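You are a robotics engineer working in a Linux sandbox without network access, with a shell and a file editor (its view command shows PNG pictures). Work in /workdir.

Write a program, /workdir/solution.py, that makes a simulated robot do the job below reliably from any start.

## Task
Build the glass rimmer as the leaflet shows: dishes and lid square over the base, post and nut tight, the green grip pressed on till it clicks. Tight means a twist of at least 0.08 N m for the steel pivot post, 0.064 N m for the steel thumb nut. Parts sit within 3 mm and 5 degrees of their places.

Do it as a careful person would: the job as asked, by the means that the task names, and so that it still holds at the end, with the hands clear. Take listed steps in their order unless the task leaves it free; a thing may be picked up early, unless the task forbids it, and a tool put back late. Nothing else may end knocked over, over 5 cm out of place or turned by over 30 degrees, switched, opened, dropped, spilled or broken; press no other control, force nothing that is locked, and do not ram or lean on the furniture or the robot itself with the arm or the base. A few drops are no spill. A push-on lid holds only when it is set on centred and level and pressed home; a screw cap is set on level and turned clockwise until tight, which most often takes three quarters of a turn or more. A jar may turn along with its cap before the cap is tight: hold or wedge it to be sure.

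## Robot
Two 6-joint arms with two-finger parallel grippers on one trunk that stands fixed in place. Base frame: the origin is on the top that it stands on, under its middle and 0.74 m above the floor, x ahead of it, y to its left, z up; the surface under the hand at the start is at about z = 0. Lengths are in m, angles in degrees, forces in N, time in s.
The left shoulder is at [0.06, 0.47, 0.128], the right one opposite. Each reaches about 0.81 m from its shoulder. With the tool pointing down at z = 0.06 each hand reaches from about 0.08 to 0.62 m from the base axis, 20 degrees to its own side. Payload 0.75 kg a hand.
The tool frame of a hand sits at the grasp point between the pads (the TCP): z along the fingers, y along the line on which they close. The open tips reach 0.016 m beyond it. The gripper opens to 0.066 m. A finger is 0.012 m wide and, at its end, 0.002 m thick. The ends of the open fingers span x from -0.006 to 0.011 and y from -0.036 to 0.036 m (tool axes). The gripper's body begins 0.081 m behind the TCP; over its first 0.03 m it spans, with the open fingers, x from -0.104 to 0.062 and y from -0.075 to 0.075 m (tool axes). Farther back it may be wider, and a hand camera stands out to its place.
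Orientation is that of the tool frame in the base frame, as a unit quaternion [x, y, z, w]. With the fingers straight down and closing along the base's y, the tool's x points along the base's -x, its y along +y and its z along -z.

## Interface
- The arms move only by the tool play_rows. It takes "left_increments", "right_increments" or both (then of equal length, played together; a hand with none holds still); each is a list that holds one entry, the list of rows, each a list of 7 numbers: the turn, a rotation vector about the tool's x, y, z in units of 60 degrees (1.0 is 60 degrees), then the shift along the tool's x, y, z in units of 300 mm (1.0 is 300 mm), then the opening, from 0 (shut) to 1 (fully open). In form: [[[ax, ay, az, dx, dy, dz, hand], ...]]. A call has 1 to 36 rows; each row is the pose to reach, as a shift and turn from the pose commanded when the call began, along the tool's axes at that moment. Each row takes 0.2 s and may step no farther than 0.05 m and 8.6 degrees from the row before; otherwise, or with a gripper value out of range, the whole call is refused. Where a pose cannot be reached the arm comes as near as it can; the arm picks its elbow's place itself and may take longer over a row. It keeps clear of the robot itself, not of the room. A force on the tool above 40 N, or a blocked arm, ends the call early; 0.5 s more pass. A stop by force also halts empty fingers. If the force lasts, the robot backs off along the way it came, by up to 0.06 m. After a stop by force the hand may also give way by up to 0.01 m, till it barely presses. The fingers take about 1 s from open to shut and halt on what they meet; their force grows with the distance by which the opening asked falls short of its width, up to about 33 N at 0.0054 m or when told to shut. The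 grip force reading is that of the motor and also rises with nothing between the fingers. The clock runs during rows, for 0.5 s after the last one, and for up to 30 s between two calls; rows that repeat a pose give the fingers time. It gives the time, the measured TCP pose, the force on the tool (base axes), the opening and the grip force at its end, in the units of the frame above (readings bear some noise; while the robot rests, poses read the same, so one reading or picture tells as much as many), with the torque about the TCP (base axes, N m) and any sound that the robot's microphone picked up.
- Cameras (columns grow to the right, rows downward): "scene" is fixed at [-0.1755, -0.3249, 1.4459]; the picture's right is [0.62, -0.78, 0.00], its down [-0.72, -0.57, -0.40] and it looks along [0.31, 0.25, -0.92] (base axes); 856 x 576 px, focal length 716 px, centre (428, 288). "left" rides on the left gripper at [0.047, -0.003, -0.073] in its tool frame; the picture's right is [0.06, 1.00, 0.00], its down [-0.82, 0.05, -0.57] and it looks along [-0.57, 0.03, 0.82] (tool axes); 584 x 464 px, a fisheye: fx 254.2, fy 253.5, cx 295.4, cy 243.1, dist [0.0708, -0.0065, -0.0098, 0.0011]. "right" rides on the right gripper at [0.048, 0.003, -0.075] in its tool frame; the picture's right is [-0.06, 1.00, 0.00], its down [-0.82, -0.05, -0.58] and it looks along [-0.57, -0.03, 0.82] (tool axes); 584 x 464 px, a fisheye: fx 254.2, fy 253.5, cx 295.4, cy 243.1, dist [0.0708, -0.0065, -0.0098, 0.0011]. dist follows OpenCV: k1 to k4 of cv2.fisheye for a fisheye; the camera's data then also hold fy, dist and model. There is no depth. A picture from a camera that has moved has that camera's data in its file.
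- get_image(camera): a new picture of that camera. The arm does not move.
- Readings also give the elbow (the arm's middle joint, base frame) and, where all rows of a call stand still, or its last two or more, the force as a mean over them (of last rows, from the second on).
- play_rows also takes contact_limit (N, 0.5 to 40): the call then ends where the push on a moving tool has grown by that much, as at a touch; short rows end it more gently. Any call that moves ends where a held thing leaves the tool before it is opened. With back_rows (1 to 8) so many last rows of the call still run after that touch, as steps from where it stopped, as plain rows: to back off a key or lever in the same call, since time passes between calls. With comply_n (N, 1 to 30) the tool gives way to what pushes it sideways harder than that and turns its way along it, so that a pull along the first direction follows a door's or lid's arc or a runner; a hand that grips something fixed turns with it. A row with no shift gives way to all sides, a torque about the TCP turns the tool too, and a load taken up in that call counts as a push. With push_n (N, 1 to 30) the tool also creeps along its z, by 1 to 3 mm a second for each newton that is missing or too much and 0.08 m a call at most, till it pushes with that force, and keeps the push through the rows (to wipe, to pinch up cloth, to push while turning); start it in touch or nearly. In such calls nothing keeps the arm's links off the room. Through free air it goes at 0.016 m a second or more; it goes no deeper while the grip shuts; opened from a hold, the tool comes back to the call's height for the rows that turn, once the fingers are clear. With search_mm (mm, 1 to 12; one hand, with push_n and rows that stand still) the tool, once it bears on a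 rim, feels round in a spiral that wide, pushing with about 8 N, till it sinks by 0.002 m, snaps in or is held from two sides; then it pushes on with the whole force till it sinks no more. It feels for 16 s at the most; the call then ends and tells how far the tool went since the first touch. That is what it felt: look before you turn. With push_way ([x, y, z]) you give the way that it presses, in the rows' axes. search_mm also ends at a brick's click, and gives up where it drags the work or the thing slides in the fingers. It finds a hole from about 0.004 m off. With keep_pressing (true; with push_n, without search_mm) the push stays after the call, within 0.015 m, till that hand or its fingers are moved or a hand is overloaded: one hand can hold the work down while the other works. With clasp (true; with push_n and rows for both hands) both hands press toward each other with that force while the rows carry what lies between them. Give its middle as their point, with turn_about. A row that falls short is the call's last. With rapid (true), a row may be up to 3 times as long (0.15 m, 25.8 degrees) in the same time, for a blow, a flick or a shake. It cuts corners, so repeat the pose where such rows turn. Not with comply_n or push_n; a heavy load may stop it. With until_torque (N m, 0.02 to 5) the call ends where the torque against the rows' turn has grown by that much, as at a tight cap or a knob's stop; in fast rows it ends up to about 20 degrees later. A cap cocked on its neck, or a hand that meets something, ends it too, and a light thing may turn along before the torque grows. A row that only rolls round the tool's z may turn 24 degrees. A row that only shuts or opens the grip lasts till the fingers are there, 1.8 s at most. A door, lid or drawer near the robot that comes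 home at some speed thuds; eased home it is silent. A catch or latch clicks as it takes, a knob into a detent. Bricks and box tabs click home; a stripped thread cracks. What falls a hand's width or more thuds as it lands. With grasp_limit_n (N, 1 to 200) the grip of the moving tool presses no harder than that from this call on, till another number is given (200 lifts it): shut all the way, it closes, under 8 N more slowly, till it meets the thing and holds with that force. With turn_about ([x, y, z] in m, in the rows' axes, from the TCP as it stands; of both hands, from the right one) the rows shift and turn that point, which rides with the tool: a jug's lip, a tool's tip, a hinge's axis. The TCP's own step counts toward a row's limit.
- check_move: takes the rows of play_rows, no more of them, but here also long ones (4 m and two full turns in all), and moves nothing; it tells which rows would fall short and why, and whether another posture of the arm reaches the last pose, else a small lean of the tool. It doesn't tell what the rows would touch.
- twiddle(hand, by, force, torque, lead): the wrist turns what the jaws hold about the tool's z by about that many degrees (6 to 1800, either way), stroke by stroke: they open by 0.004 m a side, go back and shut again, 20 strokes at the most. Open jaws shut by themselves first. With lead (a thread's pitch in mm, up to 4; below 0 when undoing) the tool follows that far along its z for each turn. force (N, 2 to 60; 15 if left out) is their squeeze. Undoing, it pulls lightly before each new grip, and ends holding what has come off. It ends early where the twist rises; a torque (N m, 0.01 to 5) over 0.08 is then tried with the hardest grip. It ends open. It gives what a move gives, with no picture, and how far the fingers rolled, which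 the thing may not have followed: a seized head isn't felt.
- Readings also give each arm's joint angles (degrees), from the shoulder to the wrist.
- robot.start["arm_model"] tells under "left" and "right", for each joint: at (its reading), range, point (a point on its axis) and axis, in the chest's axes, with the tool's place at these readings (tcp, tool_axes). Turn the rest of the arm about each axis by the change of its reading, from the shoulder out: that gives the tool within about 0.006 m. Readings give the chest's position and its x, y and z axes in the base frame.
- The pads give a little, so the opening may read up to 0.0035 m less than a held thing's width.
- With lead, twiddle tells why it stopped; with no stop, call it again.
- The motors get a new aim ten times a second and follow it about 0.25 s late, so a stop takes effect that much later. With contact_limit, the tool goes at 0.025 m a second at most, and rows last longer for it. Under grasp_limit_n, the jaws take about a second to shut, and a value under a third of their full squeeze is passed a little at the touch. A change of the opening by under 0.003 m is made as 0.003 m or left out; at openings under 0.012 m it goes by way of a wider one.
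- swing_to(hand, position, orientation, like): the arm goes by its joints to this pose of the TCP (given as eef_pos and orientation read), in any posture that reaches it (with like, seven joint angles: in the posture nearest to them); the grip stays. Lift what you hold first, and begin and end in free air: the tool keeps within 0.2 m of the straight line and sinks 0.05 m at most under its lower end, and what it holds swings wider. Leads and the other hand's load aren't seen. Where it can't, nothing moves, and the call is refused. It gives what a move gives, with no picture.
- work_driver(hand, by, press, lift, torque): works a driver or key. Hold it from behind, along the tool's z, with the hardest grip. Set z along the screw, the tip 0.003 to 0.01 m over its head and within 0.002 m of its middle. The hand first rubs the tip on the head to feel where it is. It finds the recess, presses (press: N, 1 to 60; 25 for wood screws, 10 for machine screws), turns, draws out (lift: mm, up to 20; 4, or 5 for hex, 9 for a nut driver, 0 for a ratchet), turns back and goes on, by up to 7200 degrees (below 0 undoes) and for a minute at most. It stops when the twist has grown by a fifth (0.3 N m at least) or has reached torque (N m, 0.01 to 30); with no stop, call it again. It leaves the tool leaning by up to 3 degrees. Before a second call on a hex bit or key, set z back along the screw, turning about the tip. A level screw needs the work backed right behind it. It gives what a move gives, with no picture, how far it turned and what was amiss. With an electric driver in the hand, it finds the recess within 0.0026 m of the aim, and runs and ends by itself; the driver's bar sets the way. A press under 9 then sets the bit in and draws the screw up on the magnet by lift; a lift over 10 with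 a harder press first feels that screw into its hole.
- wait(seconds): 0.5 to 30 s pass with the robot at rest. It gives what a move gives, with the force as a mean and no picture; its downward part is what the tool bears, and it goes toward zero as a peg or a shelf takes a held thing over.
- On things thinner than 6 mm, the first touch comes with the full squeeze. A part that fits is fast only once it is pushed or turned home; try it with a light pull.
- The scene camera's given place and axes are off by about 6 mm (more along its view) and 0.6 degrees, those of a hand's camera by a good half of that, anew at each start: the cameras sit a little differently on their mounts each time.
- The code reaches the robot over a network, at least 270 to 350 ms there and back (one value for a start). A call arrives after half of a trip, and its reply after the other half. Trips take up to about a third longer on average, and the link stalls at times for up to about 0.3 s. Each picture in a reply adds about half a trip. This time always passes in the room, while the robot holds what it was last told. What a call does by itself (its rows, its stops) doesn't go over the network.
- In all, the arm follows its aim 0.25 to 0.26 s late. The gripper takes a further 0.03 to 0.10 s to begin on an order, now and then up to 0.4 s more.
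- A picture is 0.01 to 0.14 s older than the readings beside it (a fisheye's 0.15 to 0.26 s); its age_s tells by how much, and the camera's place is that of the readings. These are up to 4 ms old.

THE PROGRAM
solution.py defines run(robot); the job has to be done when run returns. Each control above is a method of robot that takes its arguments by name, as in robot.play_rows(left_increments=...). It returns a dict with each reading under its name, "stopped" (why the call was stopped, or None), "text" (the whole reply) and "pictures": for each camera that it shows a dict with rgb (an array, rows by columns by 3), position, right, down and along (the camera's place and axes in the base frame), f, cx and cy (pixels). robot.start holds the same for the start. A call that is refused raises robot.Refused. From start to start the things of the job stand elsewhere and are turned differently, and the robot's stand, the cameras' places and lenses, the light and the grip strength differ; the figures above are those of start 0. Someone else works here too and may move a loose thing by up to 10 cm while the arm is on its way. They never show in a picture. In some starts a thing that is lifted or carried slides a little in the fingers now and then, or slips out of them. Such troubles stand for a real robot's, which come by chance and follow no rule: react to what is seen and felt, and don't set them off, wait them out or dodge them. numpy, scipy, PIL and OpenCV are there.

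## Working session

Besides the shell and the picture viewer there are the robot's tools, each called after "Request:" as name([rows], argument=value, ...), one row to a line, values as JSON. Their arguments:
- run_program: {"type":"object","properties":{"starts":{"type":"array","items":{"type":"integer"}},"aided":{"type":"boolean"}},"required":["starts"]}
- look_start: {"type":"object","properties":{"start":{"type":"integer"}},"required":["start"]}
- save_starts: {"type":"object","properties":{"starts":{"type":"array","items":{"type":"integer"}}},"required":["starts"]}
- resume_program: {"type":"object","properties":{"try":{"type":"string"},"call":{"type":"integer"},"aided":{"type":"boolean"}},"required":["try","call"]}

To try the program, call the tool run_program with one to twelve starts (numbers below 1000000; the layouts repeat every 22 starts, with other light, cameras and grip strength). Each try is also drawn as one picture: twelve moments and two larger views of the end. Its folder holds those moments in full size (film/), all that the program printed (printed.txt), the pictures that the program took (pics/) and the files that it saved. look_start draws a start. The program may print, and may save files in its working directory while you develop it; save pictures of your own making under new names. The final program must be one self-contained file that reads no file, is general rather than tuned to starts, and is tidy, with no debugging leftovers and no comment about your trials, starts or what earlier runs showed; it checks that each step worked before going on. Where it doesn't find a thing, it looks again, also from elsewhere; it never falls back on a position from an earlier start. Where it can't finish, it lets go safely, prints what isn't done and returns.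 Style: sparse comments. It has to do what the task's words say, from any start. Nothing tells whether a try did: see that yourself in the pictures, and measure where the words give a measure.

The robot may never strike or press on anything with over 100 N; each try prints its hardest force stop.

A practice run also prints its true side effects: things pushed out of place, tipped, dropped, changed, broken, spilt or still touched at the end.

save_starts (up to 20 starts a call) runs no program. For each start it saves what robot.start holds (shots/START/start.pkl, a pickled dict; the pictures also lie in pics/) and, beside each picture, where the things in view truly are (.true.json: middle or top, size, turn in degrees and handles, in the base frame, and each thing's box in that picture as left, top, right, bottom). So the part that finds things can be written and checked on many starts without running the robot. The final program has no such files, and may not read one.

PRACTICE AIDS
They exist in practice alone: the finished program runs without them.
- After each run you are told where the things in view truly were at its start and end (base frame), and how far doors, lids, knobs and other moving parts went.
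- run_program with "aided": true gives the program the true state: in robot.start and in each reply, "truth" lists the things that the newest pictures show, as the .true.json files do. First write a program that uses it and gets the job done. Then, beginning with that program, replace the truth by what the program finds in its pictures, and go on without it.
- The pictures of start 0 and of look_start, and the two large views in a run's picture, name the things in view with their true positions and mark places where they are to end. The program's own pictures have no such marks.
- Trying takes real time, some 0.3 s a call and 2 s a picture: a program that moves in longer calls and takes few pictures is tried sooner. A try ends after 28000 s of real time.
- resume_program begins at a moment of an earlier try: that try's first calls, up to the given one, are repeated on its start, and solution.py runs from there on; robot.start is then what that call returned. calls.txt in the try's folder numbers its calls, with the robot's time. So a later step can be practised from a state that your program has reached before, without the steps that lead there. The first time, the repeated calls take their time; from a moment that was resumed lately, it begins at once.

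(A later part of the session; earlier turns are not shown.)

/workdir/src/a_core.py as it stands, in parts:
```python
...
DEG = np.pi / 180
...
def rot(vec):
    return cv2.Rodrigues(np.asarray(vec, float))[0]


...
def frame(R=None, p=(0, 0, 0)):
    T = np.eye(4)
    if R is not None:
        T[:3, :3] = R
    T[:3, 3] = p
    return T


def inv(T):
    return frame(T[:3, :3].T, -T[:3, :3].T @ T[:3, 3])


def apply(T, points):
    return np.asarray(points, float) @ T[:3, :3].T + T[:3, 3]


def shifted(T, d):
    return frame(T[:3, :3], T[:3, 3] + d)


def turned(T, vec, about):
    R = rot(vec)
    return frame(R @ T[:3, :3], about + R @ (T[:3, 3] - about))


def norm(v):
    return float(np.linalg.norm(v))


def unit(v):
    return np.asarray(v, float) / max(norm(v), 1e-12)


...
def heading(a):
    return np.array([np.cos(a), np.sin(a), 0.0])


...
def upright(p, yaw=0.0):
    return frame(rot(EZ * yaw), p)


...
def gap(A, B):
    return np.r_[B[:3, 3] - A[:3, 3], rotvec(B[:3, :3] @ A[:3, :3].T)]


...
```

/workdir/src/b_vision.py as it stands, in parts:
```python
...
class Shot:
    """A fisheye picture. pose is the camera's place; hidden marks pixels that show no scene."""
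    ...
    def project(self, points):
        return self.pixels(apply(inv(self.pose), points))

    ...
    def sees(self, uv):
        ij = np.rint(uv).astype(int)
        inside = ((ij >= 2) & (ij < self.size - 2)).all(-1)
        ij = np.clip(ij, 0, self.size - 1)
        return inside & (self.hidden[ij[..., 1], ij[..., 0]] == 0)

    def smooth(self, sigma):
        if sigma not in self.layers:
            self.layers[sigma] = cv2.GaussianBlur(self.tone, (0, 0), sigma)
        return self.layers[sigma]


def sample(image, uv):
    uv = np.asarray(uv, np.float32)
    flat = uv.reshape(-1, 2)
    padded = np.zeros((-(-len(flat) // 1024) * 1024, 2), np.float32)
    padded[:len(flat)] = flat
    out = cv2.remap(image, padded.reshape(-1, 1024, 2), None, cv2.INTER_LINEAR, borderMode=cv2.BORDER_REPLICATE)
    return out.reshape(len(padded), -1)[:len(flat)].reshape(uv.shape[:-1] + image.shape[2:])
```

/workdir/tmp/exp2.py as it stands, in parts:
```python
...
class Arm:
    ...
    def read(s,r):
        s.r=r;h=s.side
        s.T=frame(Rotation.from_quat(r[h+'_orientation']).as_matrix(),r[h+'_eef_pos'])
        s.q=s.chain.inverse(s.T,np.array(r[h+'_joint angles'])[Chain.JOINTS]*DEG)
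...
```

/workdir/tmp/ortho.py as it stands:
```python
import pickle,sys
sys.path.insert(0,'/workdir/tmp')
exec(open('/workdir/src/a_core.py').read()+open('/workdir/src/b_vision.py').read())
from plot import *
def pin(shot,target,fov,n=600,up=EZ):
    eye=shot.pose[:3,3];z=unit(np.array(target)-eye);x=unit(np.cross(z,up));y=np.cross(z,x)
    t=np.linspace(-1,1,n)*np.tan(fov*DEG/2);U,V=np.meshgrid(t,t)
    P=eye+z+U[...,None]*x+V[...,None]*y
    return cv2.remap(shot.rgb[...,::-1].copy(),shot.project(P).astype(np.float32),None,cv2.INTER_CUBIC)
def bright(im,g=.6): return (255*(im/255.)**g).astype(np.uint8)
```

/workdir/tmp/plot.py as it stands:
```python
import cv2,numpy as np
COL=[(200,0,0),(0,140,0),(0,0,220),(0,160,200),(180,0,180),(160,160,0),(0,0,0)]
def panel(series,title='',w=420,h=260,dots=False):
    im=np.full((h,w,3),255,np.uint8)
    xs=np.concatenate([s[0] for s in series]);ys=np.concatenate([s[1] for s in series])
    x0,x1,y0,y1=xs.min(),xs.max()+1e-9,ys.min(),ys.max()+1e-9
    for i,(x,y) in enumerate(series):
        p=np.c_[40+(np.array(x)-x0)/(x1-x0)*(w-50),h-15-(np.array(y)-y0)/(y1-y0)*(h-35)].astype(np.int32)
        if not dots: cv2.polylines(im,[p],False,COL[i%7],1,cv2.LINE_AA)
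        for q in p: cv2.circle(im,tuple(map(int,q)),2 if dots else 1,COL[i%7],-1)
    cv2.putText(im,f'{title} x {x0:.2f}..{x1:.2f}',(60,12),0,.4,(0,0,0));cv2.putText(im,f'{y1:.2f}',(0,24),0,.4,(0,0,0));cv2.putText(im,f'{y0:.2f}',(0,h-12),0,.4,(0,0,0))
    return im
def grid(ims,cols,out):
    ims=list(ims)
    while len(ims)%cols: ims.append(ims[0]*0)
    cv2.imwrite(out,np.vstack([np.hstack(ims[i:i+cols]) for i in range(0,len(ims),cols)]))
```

View /workdir/tmp/a.png

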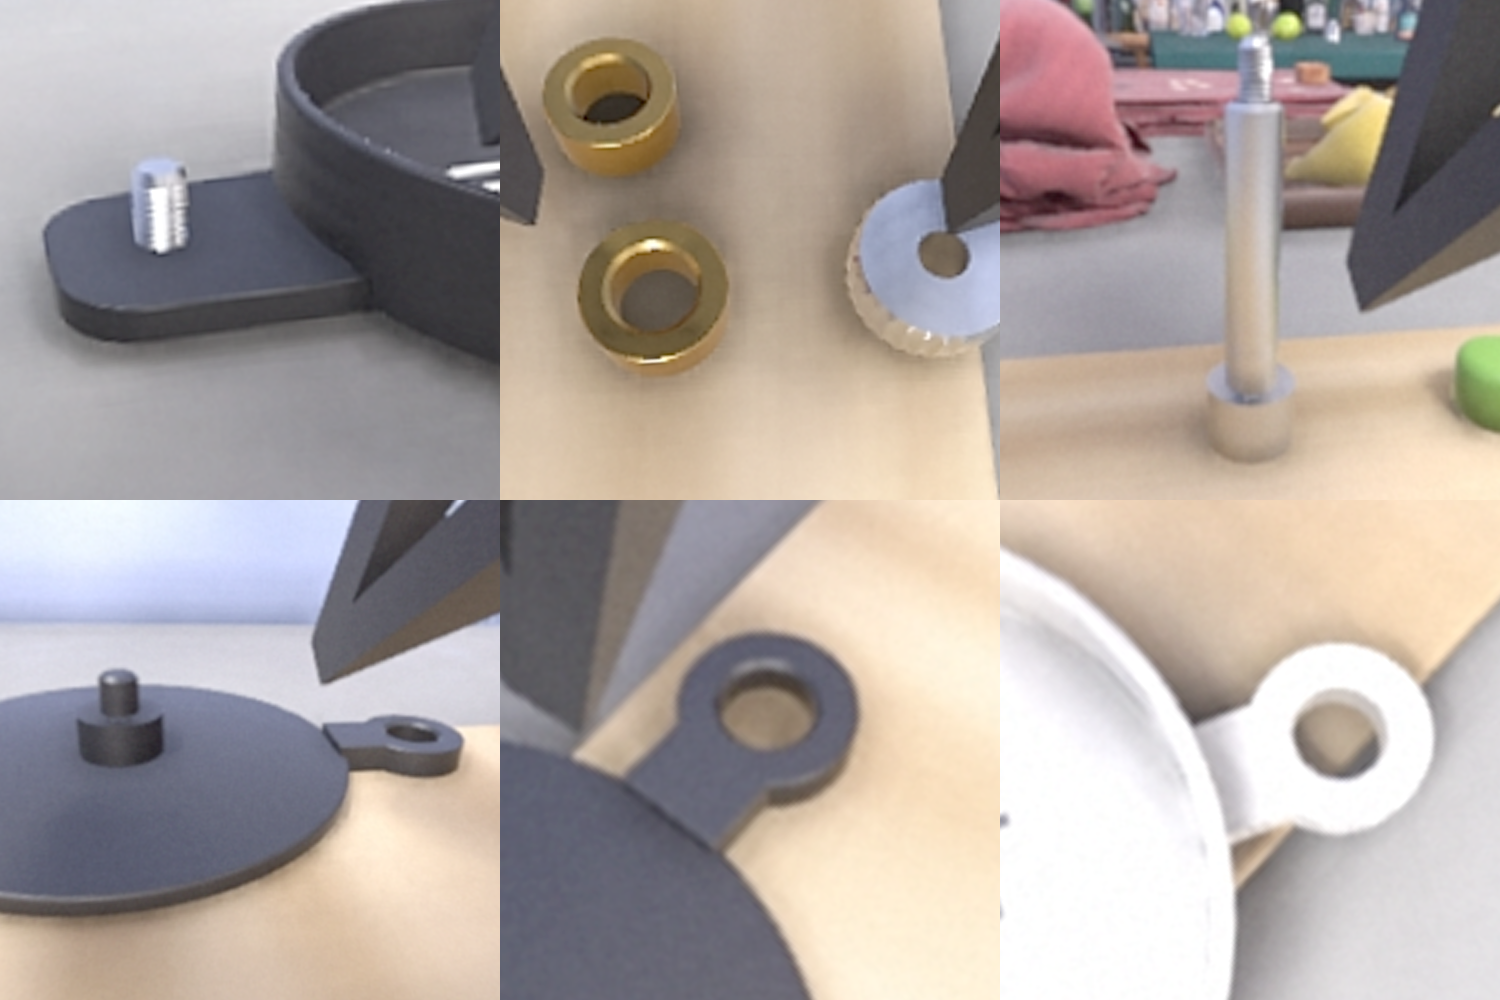

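```bash
cd /workdir; cat >> src/b_vision.py <<'E'


class Shape:
    """Edges of a part, and the tubes that can hide them, in its own frame."""

    def __init__(self):
        self.edges = np.zeros((0, 7))
        self.rods = []
        self.tubes = []

    def add(self, points, tangents, weight):
        rows = np.c_[points, np.broadcast_to(tangents, points.shape), np.full(len(points), weight)]
        self.edges = np.vstack([self.edges, rows])
        return self

    def circle(self, x, radius, z, n, weight=1.0, arc=(-180, 180), y=0.0):
        a = (arc[0] + (np.arange(n) + 0.5) / n * (arc[1] - arc[0])) * DEG
        c, s = np.cos(a), np.sin(a)
        return self.add(np.c_[x + radius * c, y + radius * s, np.full(n, z)], np.c_[-s, c, 0 * a], weight)

    def line(self, a, b, n, weight=1.0):
        a, b = np.array(a, float), np.array(b, float)
        return self.add(a + (np.arange(n)[:, None] + 0.5) / n * (b - a), unit(b - a), weight)

    def tube(self, x, inner, outer, low, high, n=0, weight=1.0):
        self.tubes.append((x, inner, outer, low, high))
        if n:
            self.rods.append((x, outer, low, high, n, weight))
        return self

    def joined(self, other, x=0.0, z=0.0):
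        out = Shape()
        out.edges = np.vstack([self.edges, other.edges + [x, 0, z, 0, 0, 0, 0]])
        out.rods = self.rods + [(a + x, r, lo + z, hi + z, n, w) for a, r, lo, hi, n, w in other.rods]
        out.tubes = self.tubes + [(a + x, i, o, lo + z, hi + z) for a, i, o, lo, hi in other.tubes]
        return out

    def hides(self, points, eye, margin=-0.0004):
        d = eye - points
        dz = np.where(np.abs(d[:, 2]) < 1e-9, 1e-9, d[:, 2])
        flat = np.maximum((d[:, :2] ** 2).sum(1), 1e-12)
        out = np.zeros(len(points), bool)
        for x, inner, outer, low, high in self.tubes:
            ta, tb = (low - margin - points[:, 2]) / dz, (high + margin - points[:, 2]) / dz
            t0, t1 = np.maximum(np.minimum(ta, tb), 0), np.minimum(np.maximum(ta, tb), 1)
            p = points[:, :2] - (x, 0)
            radius = lambda t: np.hypot(*(p + d[:, :2] * t[:, None]).T)
            nearest = radius(np.minimum(np.maximum(-(p * d[:, :2]).sum(1) / flat, t0), t1))
            farthest = np.maximum(radius(t0), radius(t1))
            out |= (t1 > t0) & (nearest < outer + margin) & (farthest > inner - margin if inner else True)
        return out

    def outline(self, eye):
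        rows = [self.edges]
        for x, radius, low, high, n, weight in self.rods:
            dx, dy = eye[0] - x, eye[1]
            half = np.arccos(min(1.0, radius / max(np.hypot(dx, dy), 1e-9)))
            for a in np.arctan2(dy, dx) + np.array([half, -half]):
                block = np.tile([x + radius * np.cos(a), radius * np.sin(a), 0, 0, 0, 1, weight * (half > 0.5)], (n, 1))
                block[:, 2] = low + (np.arange(n) + 0.5) / n * (high - low)
                rows.append(block)
        return np.vstack(rows)


def visible_edges(shot, shape, T, blockers=()):
    """Rows of the shape's edges that the camera can see, with their pixels and normals there."""
    eye = shot.pose[:3, 3]
    local_eye = apply(inv(T), eye)
    rows = shape.outline(local_eye)
    world = apply(T, rows[:, :3])
    uv = shot.project(world)
    along = shot.project(world + rows[:, 3:6] @ T[:3, :3].T * 1e-4) - uv
    normal = along[:, ::-1] * (1, -1) / np.maximum(np.linalg.norm(along, axis=1), 1e-12)[:, None]
    keep = (rows[:, 6] > 0) & shot.sees(uv) & ~shape.hides(rows[:, :3], local_eye)
    for other, pose in blockers:
        keep &= ~other.hides(apply(inv(pose), world), apply(inv(pose), eye), 0.001)
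    return keep, rows, uv, normal


def edge_profiles(shot, uv, normal, reach, sigma):
    steps = np.arange(-reach - 1, reach + 1.01, 0.5)
    across = uv[:, None] + steps[None, :, None] * normal[:, None]
    side = (normal[:, ::-1] * (1, -1))[:, None]
    image = shot.smooth(sigma)
    colour = (sample(image, across) + sample(image, across + side) + sample(image, across - side)) / 3
    strength = np.linalg.norm(colour[:, 2:] - colour[:, :-2], axis=2)
    return steps[1:-1], strength * shot.sees(across)[:, 1:-1]


def nearest_edges(shot, uv, normal, reach):
    """Offset along each normal of the likeliest edge, and its strength."""
    steps, strength = edge_profiles(shot, uv, normal, reach, 0.6 if reach < 4 else 1.0)
    mid = strength[:, 1:-1]
    peak = (mid > strength[:, :-2]) & (mid >= strength[:, 2:]) & (strength[:, :-2] > 0) & (strength[:, 2:] > 0)
    merit = peak * mid / (mid + 12) * np.exp(-0.5 * (steps[1:-1] / (0.8 * reach)) ** 2)
    k, i = merit.argmax(1) + 1, np.arange(len(uv))
    a, b, c = strength[i, k - 1], strength[i, k], strength[i, k + 1]
    shift = np.clip(0.5 * (a - c) / np.minimum(a - 2 * b + c, -1e-6), -0.5, 0.5)
    return steps[k] + 0.5 * shift, b * (merit.max(1) > 0)


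class Fit:
    def __init__(self, pose, score=0.0, seen=0, spread=np.inf, information=None):
        self.pose, self.score, self.seen, self.spread, self.information = pose, score, seen, spread, information


def refine(shot, shape, T, slack, reaches=(6, 4, 3, 2, 2), prior=None, blockers=()):
    """Moves the pose till the shape's edges lie on the picture's. slack bounds its six freedoms round prior."""
    prior = T if prior is None else prior
    stiffness = np.diag(1 / np.square(slack)) if np.ndim(slack) == 1 else slack
    for reach in reaches:
        keep, rows, uv, normal = visible_edges(shot, shape, T, blockers)
        if keep.sum() < 8:
            return Fit(T)
        rows, uv, normal = rows[keep], uv[keep], normal[keep]
        offset, strength = nearest_edges(shot, uv, normal, reach)
        goal = uv + offset[:, None] * normal
        trust = rows[:, 6] * strength ** 2 / (strength ** 2 + 25)
        for _ in range(3):
            world = apply(T, rows[:, :3])
            now = shot.project(world)
            slope = np.stack([((shot.project(world + e * 1e-5) - now) * normal).sum(1) / 1e-5 for e in np.eye(3)], 1)
            J = np.c_[slope, np.cross(world - T[:3, 3], slope)]
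            miss = ((goal - now) * normal).sum(1)
            w = trust / (1 + (miss / (0.3 * reach)) ** 2) ** 2
            information = J.T @ (J * w[:, None])
            step = np.linalg.solve(information + stiffness, J.T @ (w * miss) + stiffness @ gap(T, prior))
            T = frame(rot(step[3:]) @ T[:3, :3], T[:3, 3] + step[:3])
    score = (trust * np.exp(-0.5 * (miss / 0.8) ** 2)).sum() / rows[:, 6].sum()
    return Fit(T, score, len(rows), np.sqrt((w * miss ** 2).sum() / max(w.sum(), 1e-9)), information)


def sweep(shot, shape, T, moves, sigma, blockers=()):
    """Edge support for each small move (shift and turn) of the pose."""
    keep, rows, uv, normal = visible_edges(shot, shape, T, blockers)
    if keep.sum() < 8:
        return np.zeros(len(moves))
    arm = rows[keep, :3] @ T[:3, :3].T
    turns = Rotation.from_rotvec(moves[:, 3:]).as_matrix()
    at = shot.project(T[:3, 3] + moves[:, None, :3] + arm @ turns.transpose(0, 2, 1))
    image, n = shot.smooth(sigma), normal[keep] * sigma
    t = n[:, ::-1] * (1, -1)
    step = lambda d: np.linalg.norm(sample(image, at + d) - sample(image, at - d), axis=2)
    strength = np.maximum(step(n) - 1.5 * step(t), 0)
    return (strength / (strength + 15) * shot.sees(at)) @ rows[keep, 6] / rows[keep, 6].sum()


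def lattice(*ranges):
    axes = [np.linspace(-r, r, 2 * int(round(r / s)) + 1) for r, s in ranges]
    return np.stack(np.meshgrid(*axes, indexing="ij"), -1).reshape(-1, len(ranges))
E
cat > tmp/geo.py <<'E'
exec(open('/workdir/tmp/ortho.py').read())
np.set_printoptions(precision=2,suppress=True,linewidth=190)
from scipy.optimize import least_squares
def overlay(shot,shape,T,im=None,col=(0,255,0),sc=2,blockers=()):
    if im is None:
        im=bright(shot.rgb[...,::-1].copy(),.7); im[shot.hidden>0]//=2; im=cv2.resize(im,None,fx=sc,fy=sc,interpolation=cv2.INTER_CUBIC)
    keep,rows,uv,n=visible_edges(shot,shape,T,blockers)
    for p in uv[keep]: cv2.circle(im,tuple(np.rint(((p+.5)*sc-.5)*8).astype(int).tolist()),6,col,-1,cv2.LINE_AA,3)
    return im
def crop(im,shot,shape,T,sc=2,n=450):
    uv=shot.project(apply(T,shape.edges[:,:3]))*sc;c=(uv.min(0)+uv.max(0))/2;r=min((uv.max(0)-uv.min(0)).max()/2*1.1+8,500)
    M=np.array([[n/2/r,0,n/2-c[0]*n/2/r],[0,n/2/r,n/2-c[1]*n/2/r]])
    return cv2.warpAffine(im,M,(n,n),flags=cv2.INTER_AREA)[::-1,::-1].copy()
def darkmask(pics):
    m=np.max([cv2.GaussianBlur(p['rgb'].max(2),(0,0),1) for p in pics],0)
    a=np.mean([p['rgb'].mean(2) for p in pics],0)
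    return cv2.dilate((a<62).astype(np.uint8),np.ones((9,9),np.uint8))
def bundle(items,make,g0,free,rounds=3,reach=2):
    # items: list of [shot,T]; make(g)->Shape
    g=dict(g0)
    for it in range(rounds):
        M=[]
        for x in items:
            f=refine(x[0],make(g),x[1],[.01]*3+[.1]*3,(3,2,2));x[1]=f.pose
            keep,rows,uv,n=visible_edges(x[0],make(g),x[1]);off,st=nearest_edges(x[0],uv[keep],n[keep],reach)
            M.append((keep,uv[keep]+off[:,None]*n[keep],n[keep],st**2/(st**2+25)*rows[keep,6]))
        for k in range(4):
            H=np.eye(len(free))/.002**2;b=np.array([g0[f]-g[f] for f in free])/.002**2;back=[]
            shapes=[make(g)]+[make({**g,f:g[f]+1e-5}) for f in free]
            for (s,T),(keep,goal,n,w) in zip(items,M):
                eye=apply(inv(T),s.pose[:3,3])
                R=[((goal-s.project(apply(T,sh.outline(eye)[keep,:3])))*n).sum(1) for sh in shapes]
                world=apply(T,shapes[0].outline(eye)[keep,:3]);now=s.project(world)
                slope=np.stack([((s.project(world+e*1e-5)-now)*n).sum(1)/1e-5 for e in np.eye(3)],1)
                J=np.c_[slope,np.cross(world-T[:3,3],slope)];G=np.array([(R[0]-r)/1e-5 for r in R[1:]]).T
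                W=w/(1+(R[0]/.6)**2)**2
                A=J.T@(J*W[:,None])+np.diag([1e4]*3+[1e2]*3);B=J.T@(G*W[:,None]);a=J.T@(W*R[0])
                H+=G.T@(G*W[:,None])-B.T@np.linalg.solve(A,B);b+=G.T@(W*R[0])-B.T@np.linalg.solve(A,a);back.append((A,B,a))
            d=np.linalg.solve(H,b)
            for f,x in zip(free,d): g[f]+=x
            for x,(A,B,a) in zip(items,back):
                s=np.linalg.solve(A,a-B@d);x[1]=frame(rot(s[3:])@x[1][:3,:3],x[1][:3,3]+s[:3])
    sd=np.sqrt(np.diag(np.linalg.inv(H)))
    print({f:f'{g[f]*1e3:.2f}({e*1e3:.2f})' for f,e in zip(free,sd)})
    return g
def base_shape(g):
    s=Shape().circle(0,.06,g['h'],90).circle(0,g['ri'],g['h'],40,.4).circle(0,.06,0,70,arc=(24,336)).circle(0,g['rf'],g['floor'],40,.4).tube(0,g['ri'],.06,0,g['h'],4)
    w,e,r=g['w'],g['end'],g['r']
    for z in(0,g['t']):
        for y in(-1,1):
            s.line((.060,y*w,z),(e-r,y*w,z),7).circle(e-r,r,z,6,arc=(0,90) if y>0 else (-90,0),y=y*(w-r))
        s.line((e,r-w,z),(e,w-r,z),3)
    s.tube(.080,0,.0185,0,g['t']).tube(.068,0,.0185,0,g['t']).tube(0,0,.06,0,g['floor'])
    s.tube(g['sx'],0,g['sr'],g['t'],g['sh']-.001,4).circle(g['sx'],g['sr']-.0005,g['sh']-.0005,10)
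    return s
GB=dict(h=.026,ri=.057,rf=.0565,floor=.005,w=.019,end=.099,r=.014,t=.006,sx=.08,sr=.004,sh=.018)
def dish_shape(g):
    s=Shape().circle(0,.06,g['h'],90).circle(0,g['ri'],g['h'],50,.6).circle(0,.06,0,70,arc=(12,348)).tube(0,g['ri'],.06,0,g['h'],4).tube(0,0,.06,0,.003)
    for z in(g['z0'],g['z1']):
        s.circle(g['x'],g['ro'],z,24,arc=(-135,135)).circle(g['x'],g['rh'],z,16)
        for y in(-1,1): s.line((.06,y*g['w'],z),(.067,y*g['w'],z),3)
    s.tube(g['x'],g['rh'],g['ro'],g['z0'],g['z1']).tube(.063,0,.0095,g['z0'],g['z1'])
    return s
GD=dict(h=.022,ri=.057,z0=0,z1=.01,x=.08,ro=.016,rh=.0075,w=.01)
def lid_shape(g):
    s=Shape().circle(0,.06,g['h'],90,arc=(12,348)).circle(0,.06,0,70,arc=(12,348)).tube(0,0,.06,0,g['h'])
    for z in(0,g['z1']):
        s.circle(g['x'],g['ro'],z,24,arc=(-135,135)).circle(g['x'],g['rh'],z,16)
        for y in(-1,1): s.line((.06,y*g['w'],z),(.067,y*g['w'],z),3)
    s.tube(g['x'],g['rh'],g['ro'],0,g['z1']).tube(.063,0,.0095,0,g['z1'])
    s.tube(0,0,g['br'],g['h'],g['bh'],3).circle(0,g['br'],g['bh'],20).circle(0,g['br'],g['h'],20).tube(0,0,g['pr'],g['bh'],.025,3).circle(0,g['pr']-.0005,.0255,10)
    return s
GL=dict(h=.004,z1=.008,x=.08,ro=.016,rh=.0075,w=.01,br=.011,bh=.015,pr=.005)
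def true_pose(x):
    p=np.array(x['centre'])-heading(x['yaw']*DEG)*(x['size'][0]/2-.06);p[2]=x['foot_top_z'][0]
    return upright(p,x['yaw']*DEG)
def coarse(s,sh,T):
    mv=lattice((.018,.003),(.018,.003),(.009,.0045));mv=np.c_[mv,np.zeros((len(mv),3))]
    sc=sweep(s,sh,T,mv,3);best=None
    for i in np.argsort(-sc)[:3]:
        f=refine(s,sh,shifted(T,mv[i,:3]),[.01]*3+[.07]*3,(10,8,6,4,3,2,2))
        if best is None or f.score>best.score:best=f
    return best
E
cat > tmp/geo1.py <<'E'
exec(open('/workdir/tmp/geo.py').read())
D={};ALL=[]
for st in(1,23,27,9):
    start,LOG,FR=pickle.load(open(f'/workdir/runs/007_start{st}/log.pkl','rb'))
    for h in('left','right'):
        m=darkmask([e['pic'] for e in LOG if e['side']==h and e['g']>.064 and e['tag']!='black rimmer base'])
        for e in LOG:
            if e['side']!=h or e['tag']=='fingers':continue
            s=Shot(e['pic']);s.hidden=m;x=[t for t in e['truth'] if t['name']==e['tag']]
            if not x or x[0]['tilt']: continue
            T=true_pose(x[0]);k='base' if 'base' in e['tag'] else 'lid' if 'lid' in e['tag'] else 'dish'
            sh={'base':base_shape(GB),'lid':lid_shape(GL),'dish':dish_shape(GD)}[k]
            f=coarse(s,sh,T);it=[s,f.pose];ALL.append((st,h,k,e,T,it,f.score))
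            if f.score>.3: D.setdefault(k,[]).append(it)
print({k:len(v) for k,v in D.items()},np.round([a[-1] for a in ALL],2))
G={}
G['base']=bundle(D['base'],base_shape,GB,list(GB));G['dish']=bundle(D['dish'],dish_shape,GD,list(GD));G['lid']=bundle(D['lid'],lid_shape,GL,list(GL))
mk={'base':base_shape,'dish':dish_shape,'lid':lid_shape}
ims=[]
for k,idx in(('base',(0,5,13,20,40,70)),('dish',(0,4,7,20)),('lid',(0,4))):
    for i in idx:
        s,T=D[k][i];sh=mk[k](G[k]);ims.append(crop(overlay(s,sh,T),s,sh,T))
grid(ims,4,'/workdir/tmp/a.png')
out=[]
for st,h,k,e,T,it,sc in ALL:
    f=refine(it[0],mk[k](G[k]),it[1],[.01]*3+[.1]*3,(3,2,2))
    out.append(dict(st=st,h=h,k=k,name=e['tag'],q=e['q'],c=e['c'],T=e['T'],cam=it[0].pose,truth=T,fit=f.pose,score=f.score,info=f.information))
pickle.dump(out,open('/workdir/tmp/cal.pkl','wb'))
E
time python3 tmp/geo1.py
```

```text
{'base': 103, 'dish': 36, 'lid': 9} [0.8  0.79 0.7  0.61 0.76 0.77 0.76 0.79 0.76 0.77 0.77 0.77 0.69 0.74 0.59 0.84 0.59 0.53 0.59 0.56 0.73 0.58 0.75 0.67 0.59 0.58 0.62 0.61 0.61 0.62 0.76 0.74 0.65 0.63 0.6  0.57 0.53
 0.65 0.7  0.61 0.6  0.56 0.59 0.71 0.71 0.72 0.57 0.6  0.55 0.57 0.63 0.71 0.65 0.8  0.69 0.64 0.7  0.69 0.48 0.7  0.74 0.74 0.76 0.65 0.6  0.59 0.78 0.62 0.78 0.62 0.65 0.75 0.65 0.62
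 0.64 0.6  0.71 0.66 0.69 0.66 0.67 0.62 0.64 0.82 0.66 0.72 0.68 0.8  0.74 0.77 0.84 0.72 0.66 0.7  0.54 0.53 0.54 0.48 0.53 0.55 0.74 0.72 0.7  0.74 0.66 0.79 0.78 0.74 0.54 0.75 0.67
 0.62 0.67 0.62 0.75 0.59 0.6  0.67 0.7  0.68 0.7  0.77 0.58 0.7  0.71 0.74 0.79 0.79 0.71 0.65 0.68 0.78 0.72 0.67 0.57 0.58 0.71 0.73 0.75 0.58 0.64 0.78 0.64 0.77 0.77 0.67 0.69 0.45]
{'h': '22.56(0.51)', 'ri': '57.30(0.02)', 'rf': '56.45(0.11)', 'floor': '2.58(0.55)', 'w': '18.99(0.06)', 'end': '100.51(0.32)', 'r': '14.56(0.16)', 't': '1.94(0.16)', 'sx': '81.58(0.25)', 'sr': '3.82(0.03)', 'sh': '12.43(0.32)'}
{'h': '21.20(1.02)', 'ri': '57.17(0.03)', 'z0': '0.50(1.09)', 'z1': '10.31(1.05)', 'x': '80.14(0.39)', 'ro': '15.85(0.10)', 'rh': '7.20(0.07)', 'w': '9.90(0.11)'}
{'h': '3.38(0.84)', 'z1': '7.30(0.62)', 'x': '80.45(0.38)', 'ro': '16.00(0.13)', 'rh': '7.04(0.11)', 'w': '9.54(0.12)', 'br': '11.03(0.08)', 'bh': '14.67(0.83)', 'pr': '5.18(0.08)'}
real	0m20.725s
user	0m18.988s
sys	0m2.139s
```

View /workdir/tmp/a.png

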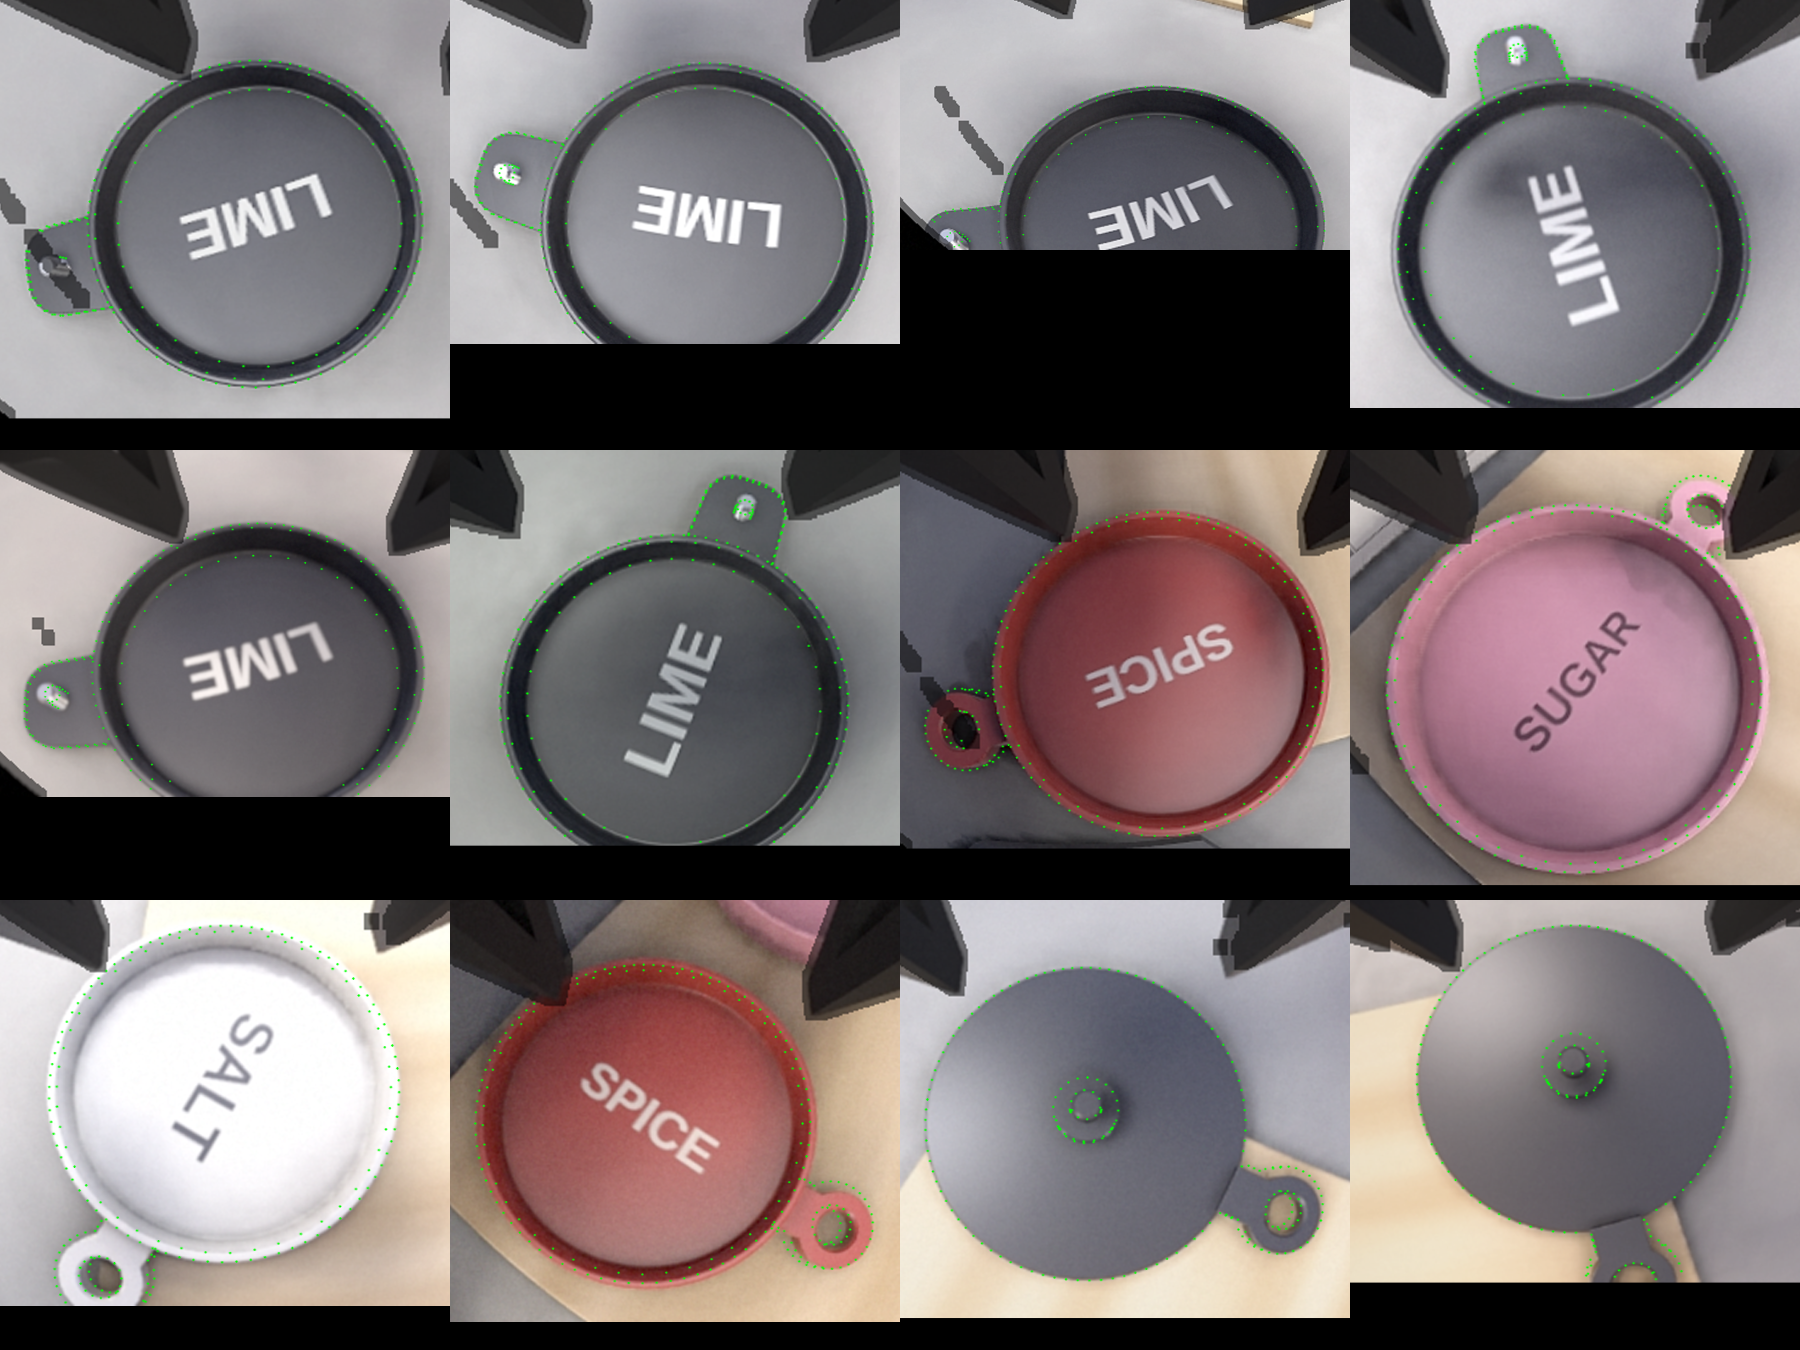

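```bash
cd /workdir; python3 - <<'E'
s=open('tmp/geo.py').read()
s=s.replace("""        if best is None or f.score>best.score:best=f
""","""        m2=np.zeros((41,6));m2[:,3:]=np.linspace(-.17,.17,41)[:,None]*f.pose[:3,2];j=sweep(s,sh,f.pose,m2,1.5).argmax()
        f=refine(s,sh,turned(f.pose,m2[j,3:],f.pose[:3,3]),[.01]*3+[.07]*3,(4,3,2,2))
        if best is None or f.score>best.score:best=f
""")
open('tmp/geo.py','w').write(s)
s=open('tmp/geo1.py').read()
s=s.replace("GB,list(GB))","GB,[k for k in GB if k!='h'])").replace("GD,list(GD))","GD,[k for k in GD if k not in('h','z0')])").replace("GL,list(GL))","GL,[k for k in GL if k!='h'])").replace(",np.round([a[-1] for a in ALL],2))",")")
open('tmp/geo1.py','w').write(s)
E
python3 tmp/geo1.py; cat > tmp/kerr.py <<'E'
exec(open('/workdir/tmp/geo.py').read())
C=pickle.load(open('/workdir/tmp/cal.pkl','rb'))
for e in C:
    if e['st'] in(1,27) :
        W=e['truth']@inv(e['fit'])   # read world -> true world
        g=gap(e['T'],W@e['T'])
        print(e['st'],e['h'][0],e['k'],np.round(e['q']/DEG).astype(int),g[:3]*1e3,g[3:]/DEG,'tool',e['T'][:3,:3].T@g[3:]/DEG,round(e['score'],2))
E
python3 tmp/kerr.py | awk 'NR%2==1'
```

```text
{'base': 103, 'dish': 36, 'lid': 9}
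{'ri': '57.30(0.02)', 'rf': '56.83(0.11)', 'floor': '4.96(0.30)', 'w': '19.36(0.03)', 'end': '102.25(0.16)', 'r': '14.73(0.16)', 't': '2.65(0.15)', 'sx': '82.82(0.17)', 'sr': '3.90(0.03)', 'sh': '13.93(0.30)'}
{'ri': '57.15(0.04)', 'z1': '9.85(0.29)', 'x': '80.55(0.17)', 'ro': '16.08(0.07)', 'rh': '7.11(0.06)', 'w': '9.94(0.11)'}
{'z1': '7.61(0.57)', 'x': '80.62(0.25)', 'ro': '15.96(0.12)', 'rh': '7.08(0.10)', 'w': '9.53(0.11)', 'br': '11.07(0.07)', 'bh': '14.77(0.77)', 'pr': '5.18(0.07)'}
1 l base [72 35 62  0 83  9] [-2.09  5.91  4.91] [-1.23 -0.27  1.28] tool [ 0.31 -1.22 -1.27] 0.8
1 l base [ 67  29  71   0  80 119] [ 2.   -4.25  4.96] [ 0.58  3.88 -0.76] tool [-3.41  1.94  0.78] 0.68
1 l base [67 29 80  0 71 90] [-4.36  0.36  4.48] [-1.07  0.65  0.8 ] tool [ 0.73  1.01 -0.8 ] 0.77
1 l base [ 72  33  68   0  81 -19] [-0.38  4.15  4.68] [-0.51 -0.27  1.39] tool [-0.26 -0.52 -1.39] 0.79
1 l base [  72   26   80    0   74 -133] [ 3.89 -2.53  4.62] [-0.18  0.87 -0.09] tool [-0.53 -0.71  0.09] 0.76
1 l base [ 72  34  62   0  84 -49] [-8.13 15.27  7.87] [-5.85 -4.89  0.01] tool [-7.21 -2.47  0.02] 0.78
1 l base [72 22 89 -3 52 10] [-1.84  6.04  3.26] [-0.89  0.05  2.18] tool [-0.19 -0.77 -2.22] 0.68
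1 l dish [ 12 -24 141   1  62   0] [-10.72  -6.3    5.89] [ 4.12 -3.49  0.34] tool [-4.75 -2.58 -0.17] 0.57
1 l dish [  6 -26 142   1  63  39] [7.76 1.47 4.04] [-3.09  7.02  1.29] tool [-1.3   7.53 -1.48] 0.59
1 l dish [ 14  11 103   1  66 -43] [-1.31 -5.65  4.59] [5.52 0.65 2.6 ] tool [-2.59  4.88 -2.66] 0.61
1 r base [72 50 37  0 94  8] [ 2.6  -5.23  3.  ] [-1.21 -0.64  2.27] tool [ 1.14  0.78 -2.27] 0.75
1 r base [  75   34   65   -1   82 -102] [ 9.17 -1.88  3.39] [ 0.42 -0.64  1.8 ] tool [ 0.46  0.66 -1.78] 0.77
1 r base [ 78  37  57  -1  87 -71] [11.82  0.65  8.17] [-1.28  0.92  1.1 ] tool [-1.56 -0.13 -1.12] 0.61
1 r base [69 43 52 -1 86 34] [-0.56  1.08  3.69] [-4.11 -0.66  1.38] tool [ 3.74  1.8  -1.42] 0.62
1 r base [ 68  28  77  -1  76 149] [1.2  5.69 3.27] [-2.01 -0.94  2.51] tool [-0.63 -2.14 -2.5 ] 0.76
1 r base [67 38 61  0 81 61] [-1.79 -0.79  2.61] [-2.11 -0.83  2.56] tool [ 2.17 -0.63 -2.57] 0.77
1 r base [71 30 75 -3 59  9] [-1.83 -0.72  2.48] [-4.8  -2.71  1.48] tool [ 4.01  3.02 -2.71] 0.64
1 r dish [ 49 -11 127  -1  63   1] [  1.48 -15.46   3.36] [ 4.87 -0.06  4.11] tool [-3.27 -3.72 -4.02] 0.63
1 r dish [ 55 -15 132  -1  63 -84] [ 10.9  -11.32   4.17] [3.73 1.44 2.67] tool [ 1.91 -3.54 -2.64] 0.55
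1 r lid [ 32  31  70   0  79 -43] [-0.25 -5.83  1.1 ] [-1.88 -0.72  2.7 ] tool [ 1.21  1.64 -2.68] 0.72
27 l base [76 38 56  0 85 13] [-10.02   6.91  16.51] [-6.62  1.19  1.81] tool [ 4.05 -5.37 -1.8 ] 0.66
27 l base [ 72  31  68   0  81 123] [-9.11  0.19 16.57] [-7.06  0.18  1.53] tool [ 4.25  5.65 -1.51] 0.66
27 l base [72 30 77  0 72 95] [-6.89 -2.32 13.7 ] [-5.7   2.26  1.69] tool [ 4.35  4.32 -1.71] 0.64
27 l base [ 76  35  63   0  82 -14] [-9.05  7.29 14.18] [-6.51  0.74  2.21] tool [ 0.64 -6.52 -2.22] 0.65
27 l base [  77   28   76    0   76 -129] [-0.15 -4.95 12.38] [-2.17  2.54  2.12] tool [-3.05 -1.36 -2.12] 0.74
27 l base [ 76  37  57   0  86 -45] [-9.27 -6.27 10.54] [ 0.15 -0.85  2.85] tool [-0.66  0.58 -2.84] 0.88
27 l base [77 25 86 -5 54 17] [-7.1  -1.24 12.45] [-2.67  2.06  3.64] tool [ 1.88 -1.41 -4.37] 0.66
27 l dish [ 17 -15 133   1  61   0] [-10.99 -10.72  11.04] [ 1.5  -5.49  2.45] tool [-3.1  -4.86 -2.28] 0.54
27 l dish [ 13 -16 134   1  61  40] [ -8.26 -12.99  11.8 ] [ 1.92 -5.65  1.72] tool [ 0.96 -5.94 -1.55] 0.57
27 l dish [ 13  12 102   1  66 -43] [-8.21 -5.41  6.91] [ 2.04 -4.39  4.45] tool [-4.83 -0.91 -4.36] 0.6
27 r base [74 38 56  0 85 10] [10.04 -8.91  5.83] [-1.01  1.31 -2.83] tool [-0.71  1.47  2.85] 0.76
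27 r base [ 78  27  75   0  78 -99] [3.5  7.53 4.98] [-7.29 -1.35 -4.37] tool [-7.17  1.73  4.43] 0.69
27 r base [ 81  29  68   0  82 -68] [19.1  -4.69 16.44] [-1.89  5.65 -3.29] tool [-4.52 -3.83  3.35] 0.67
27 r base [72 34 66  0 80 37] [ 8.98 -8.18  5.06] [-2.08  0.93 -2.76] tool [1.2  1.91 2.78] 0.8
27 r base [ 71  21  87   0  72 152] [  9.45 -12.04   6.28] [ 0.66  2.11 -0.51] tool [1.97 1.01 0.52] 0.54
27 r base [70 30 74  0 76 64] [14.34 -6.23  7.77] [-4.07  5.14 -3.17] tool [3.55 5.48 3.23] 0.69
27 r base [74 24 85 -4 55 12] [13.96 -6.4   3.93] [-2.61  3.78 -1.91] tool [-1.52  4.04  2.47] 0.65
27 r dish [ 45  -5 119   1  64   0] [ 4.64 -6.9   4.06] [-0.69  1.09 -2.95] tool [-0.2   1.2   2.98] 0.77
27 r dish [ 51  -9 125   1  63 -86] [11.44 11.49  2.76] [-9.58  4.99 -0.68] tool [-10.38   2.97   0.79] 0.62
27 r lid [ 30  37  60   1  83 -43] [ 4.42 -3.16  2.89] [-0.68  1.39 -2.48] tool [-1.11  1.01  2.51] 0.71
```

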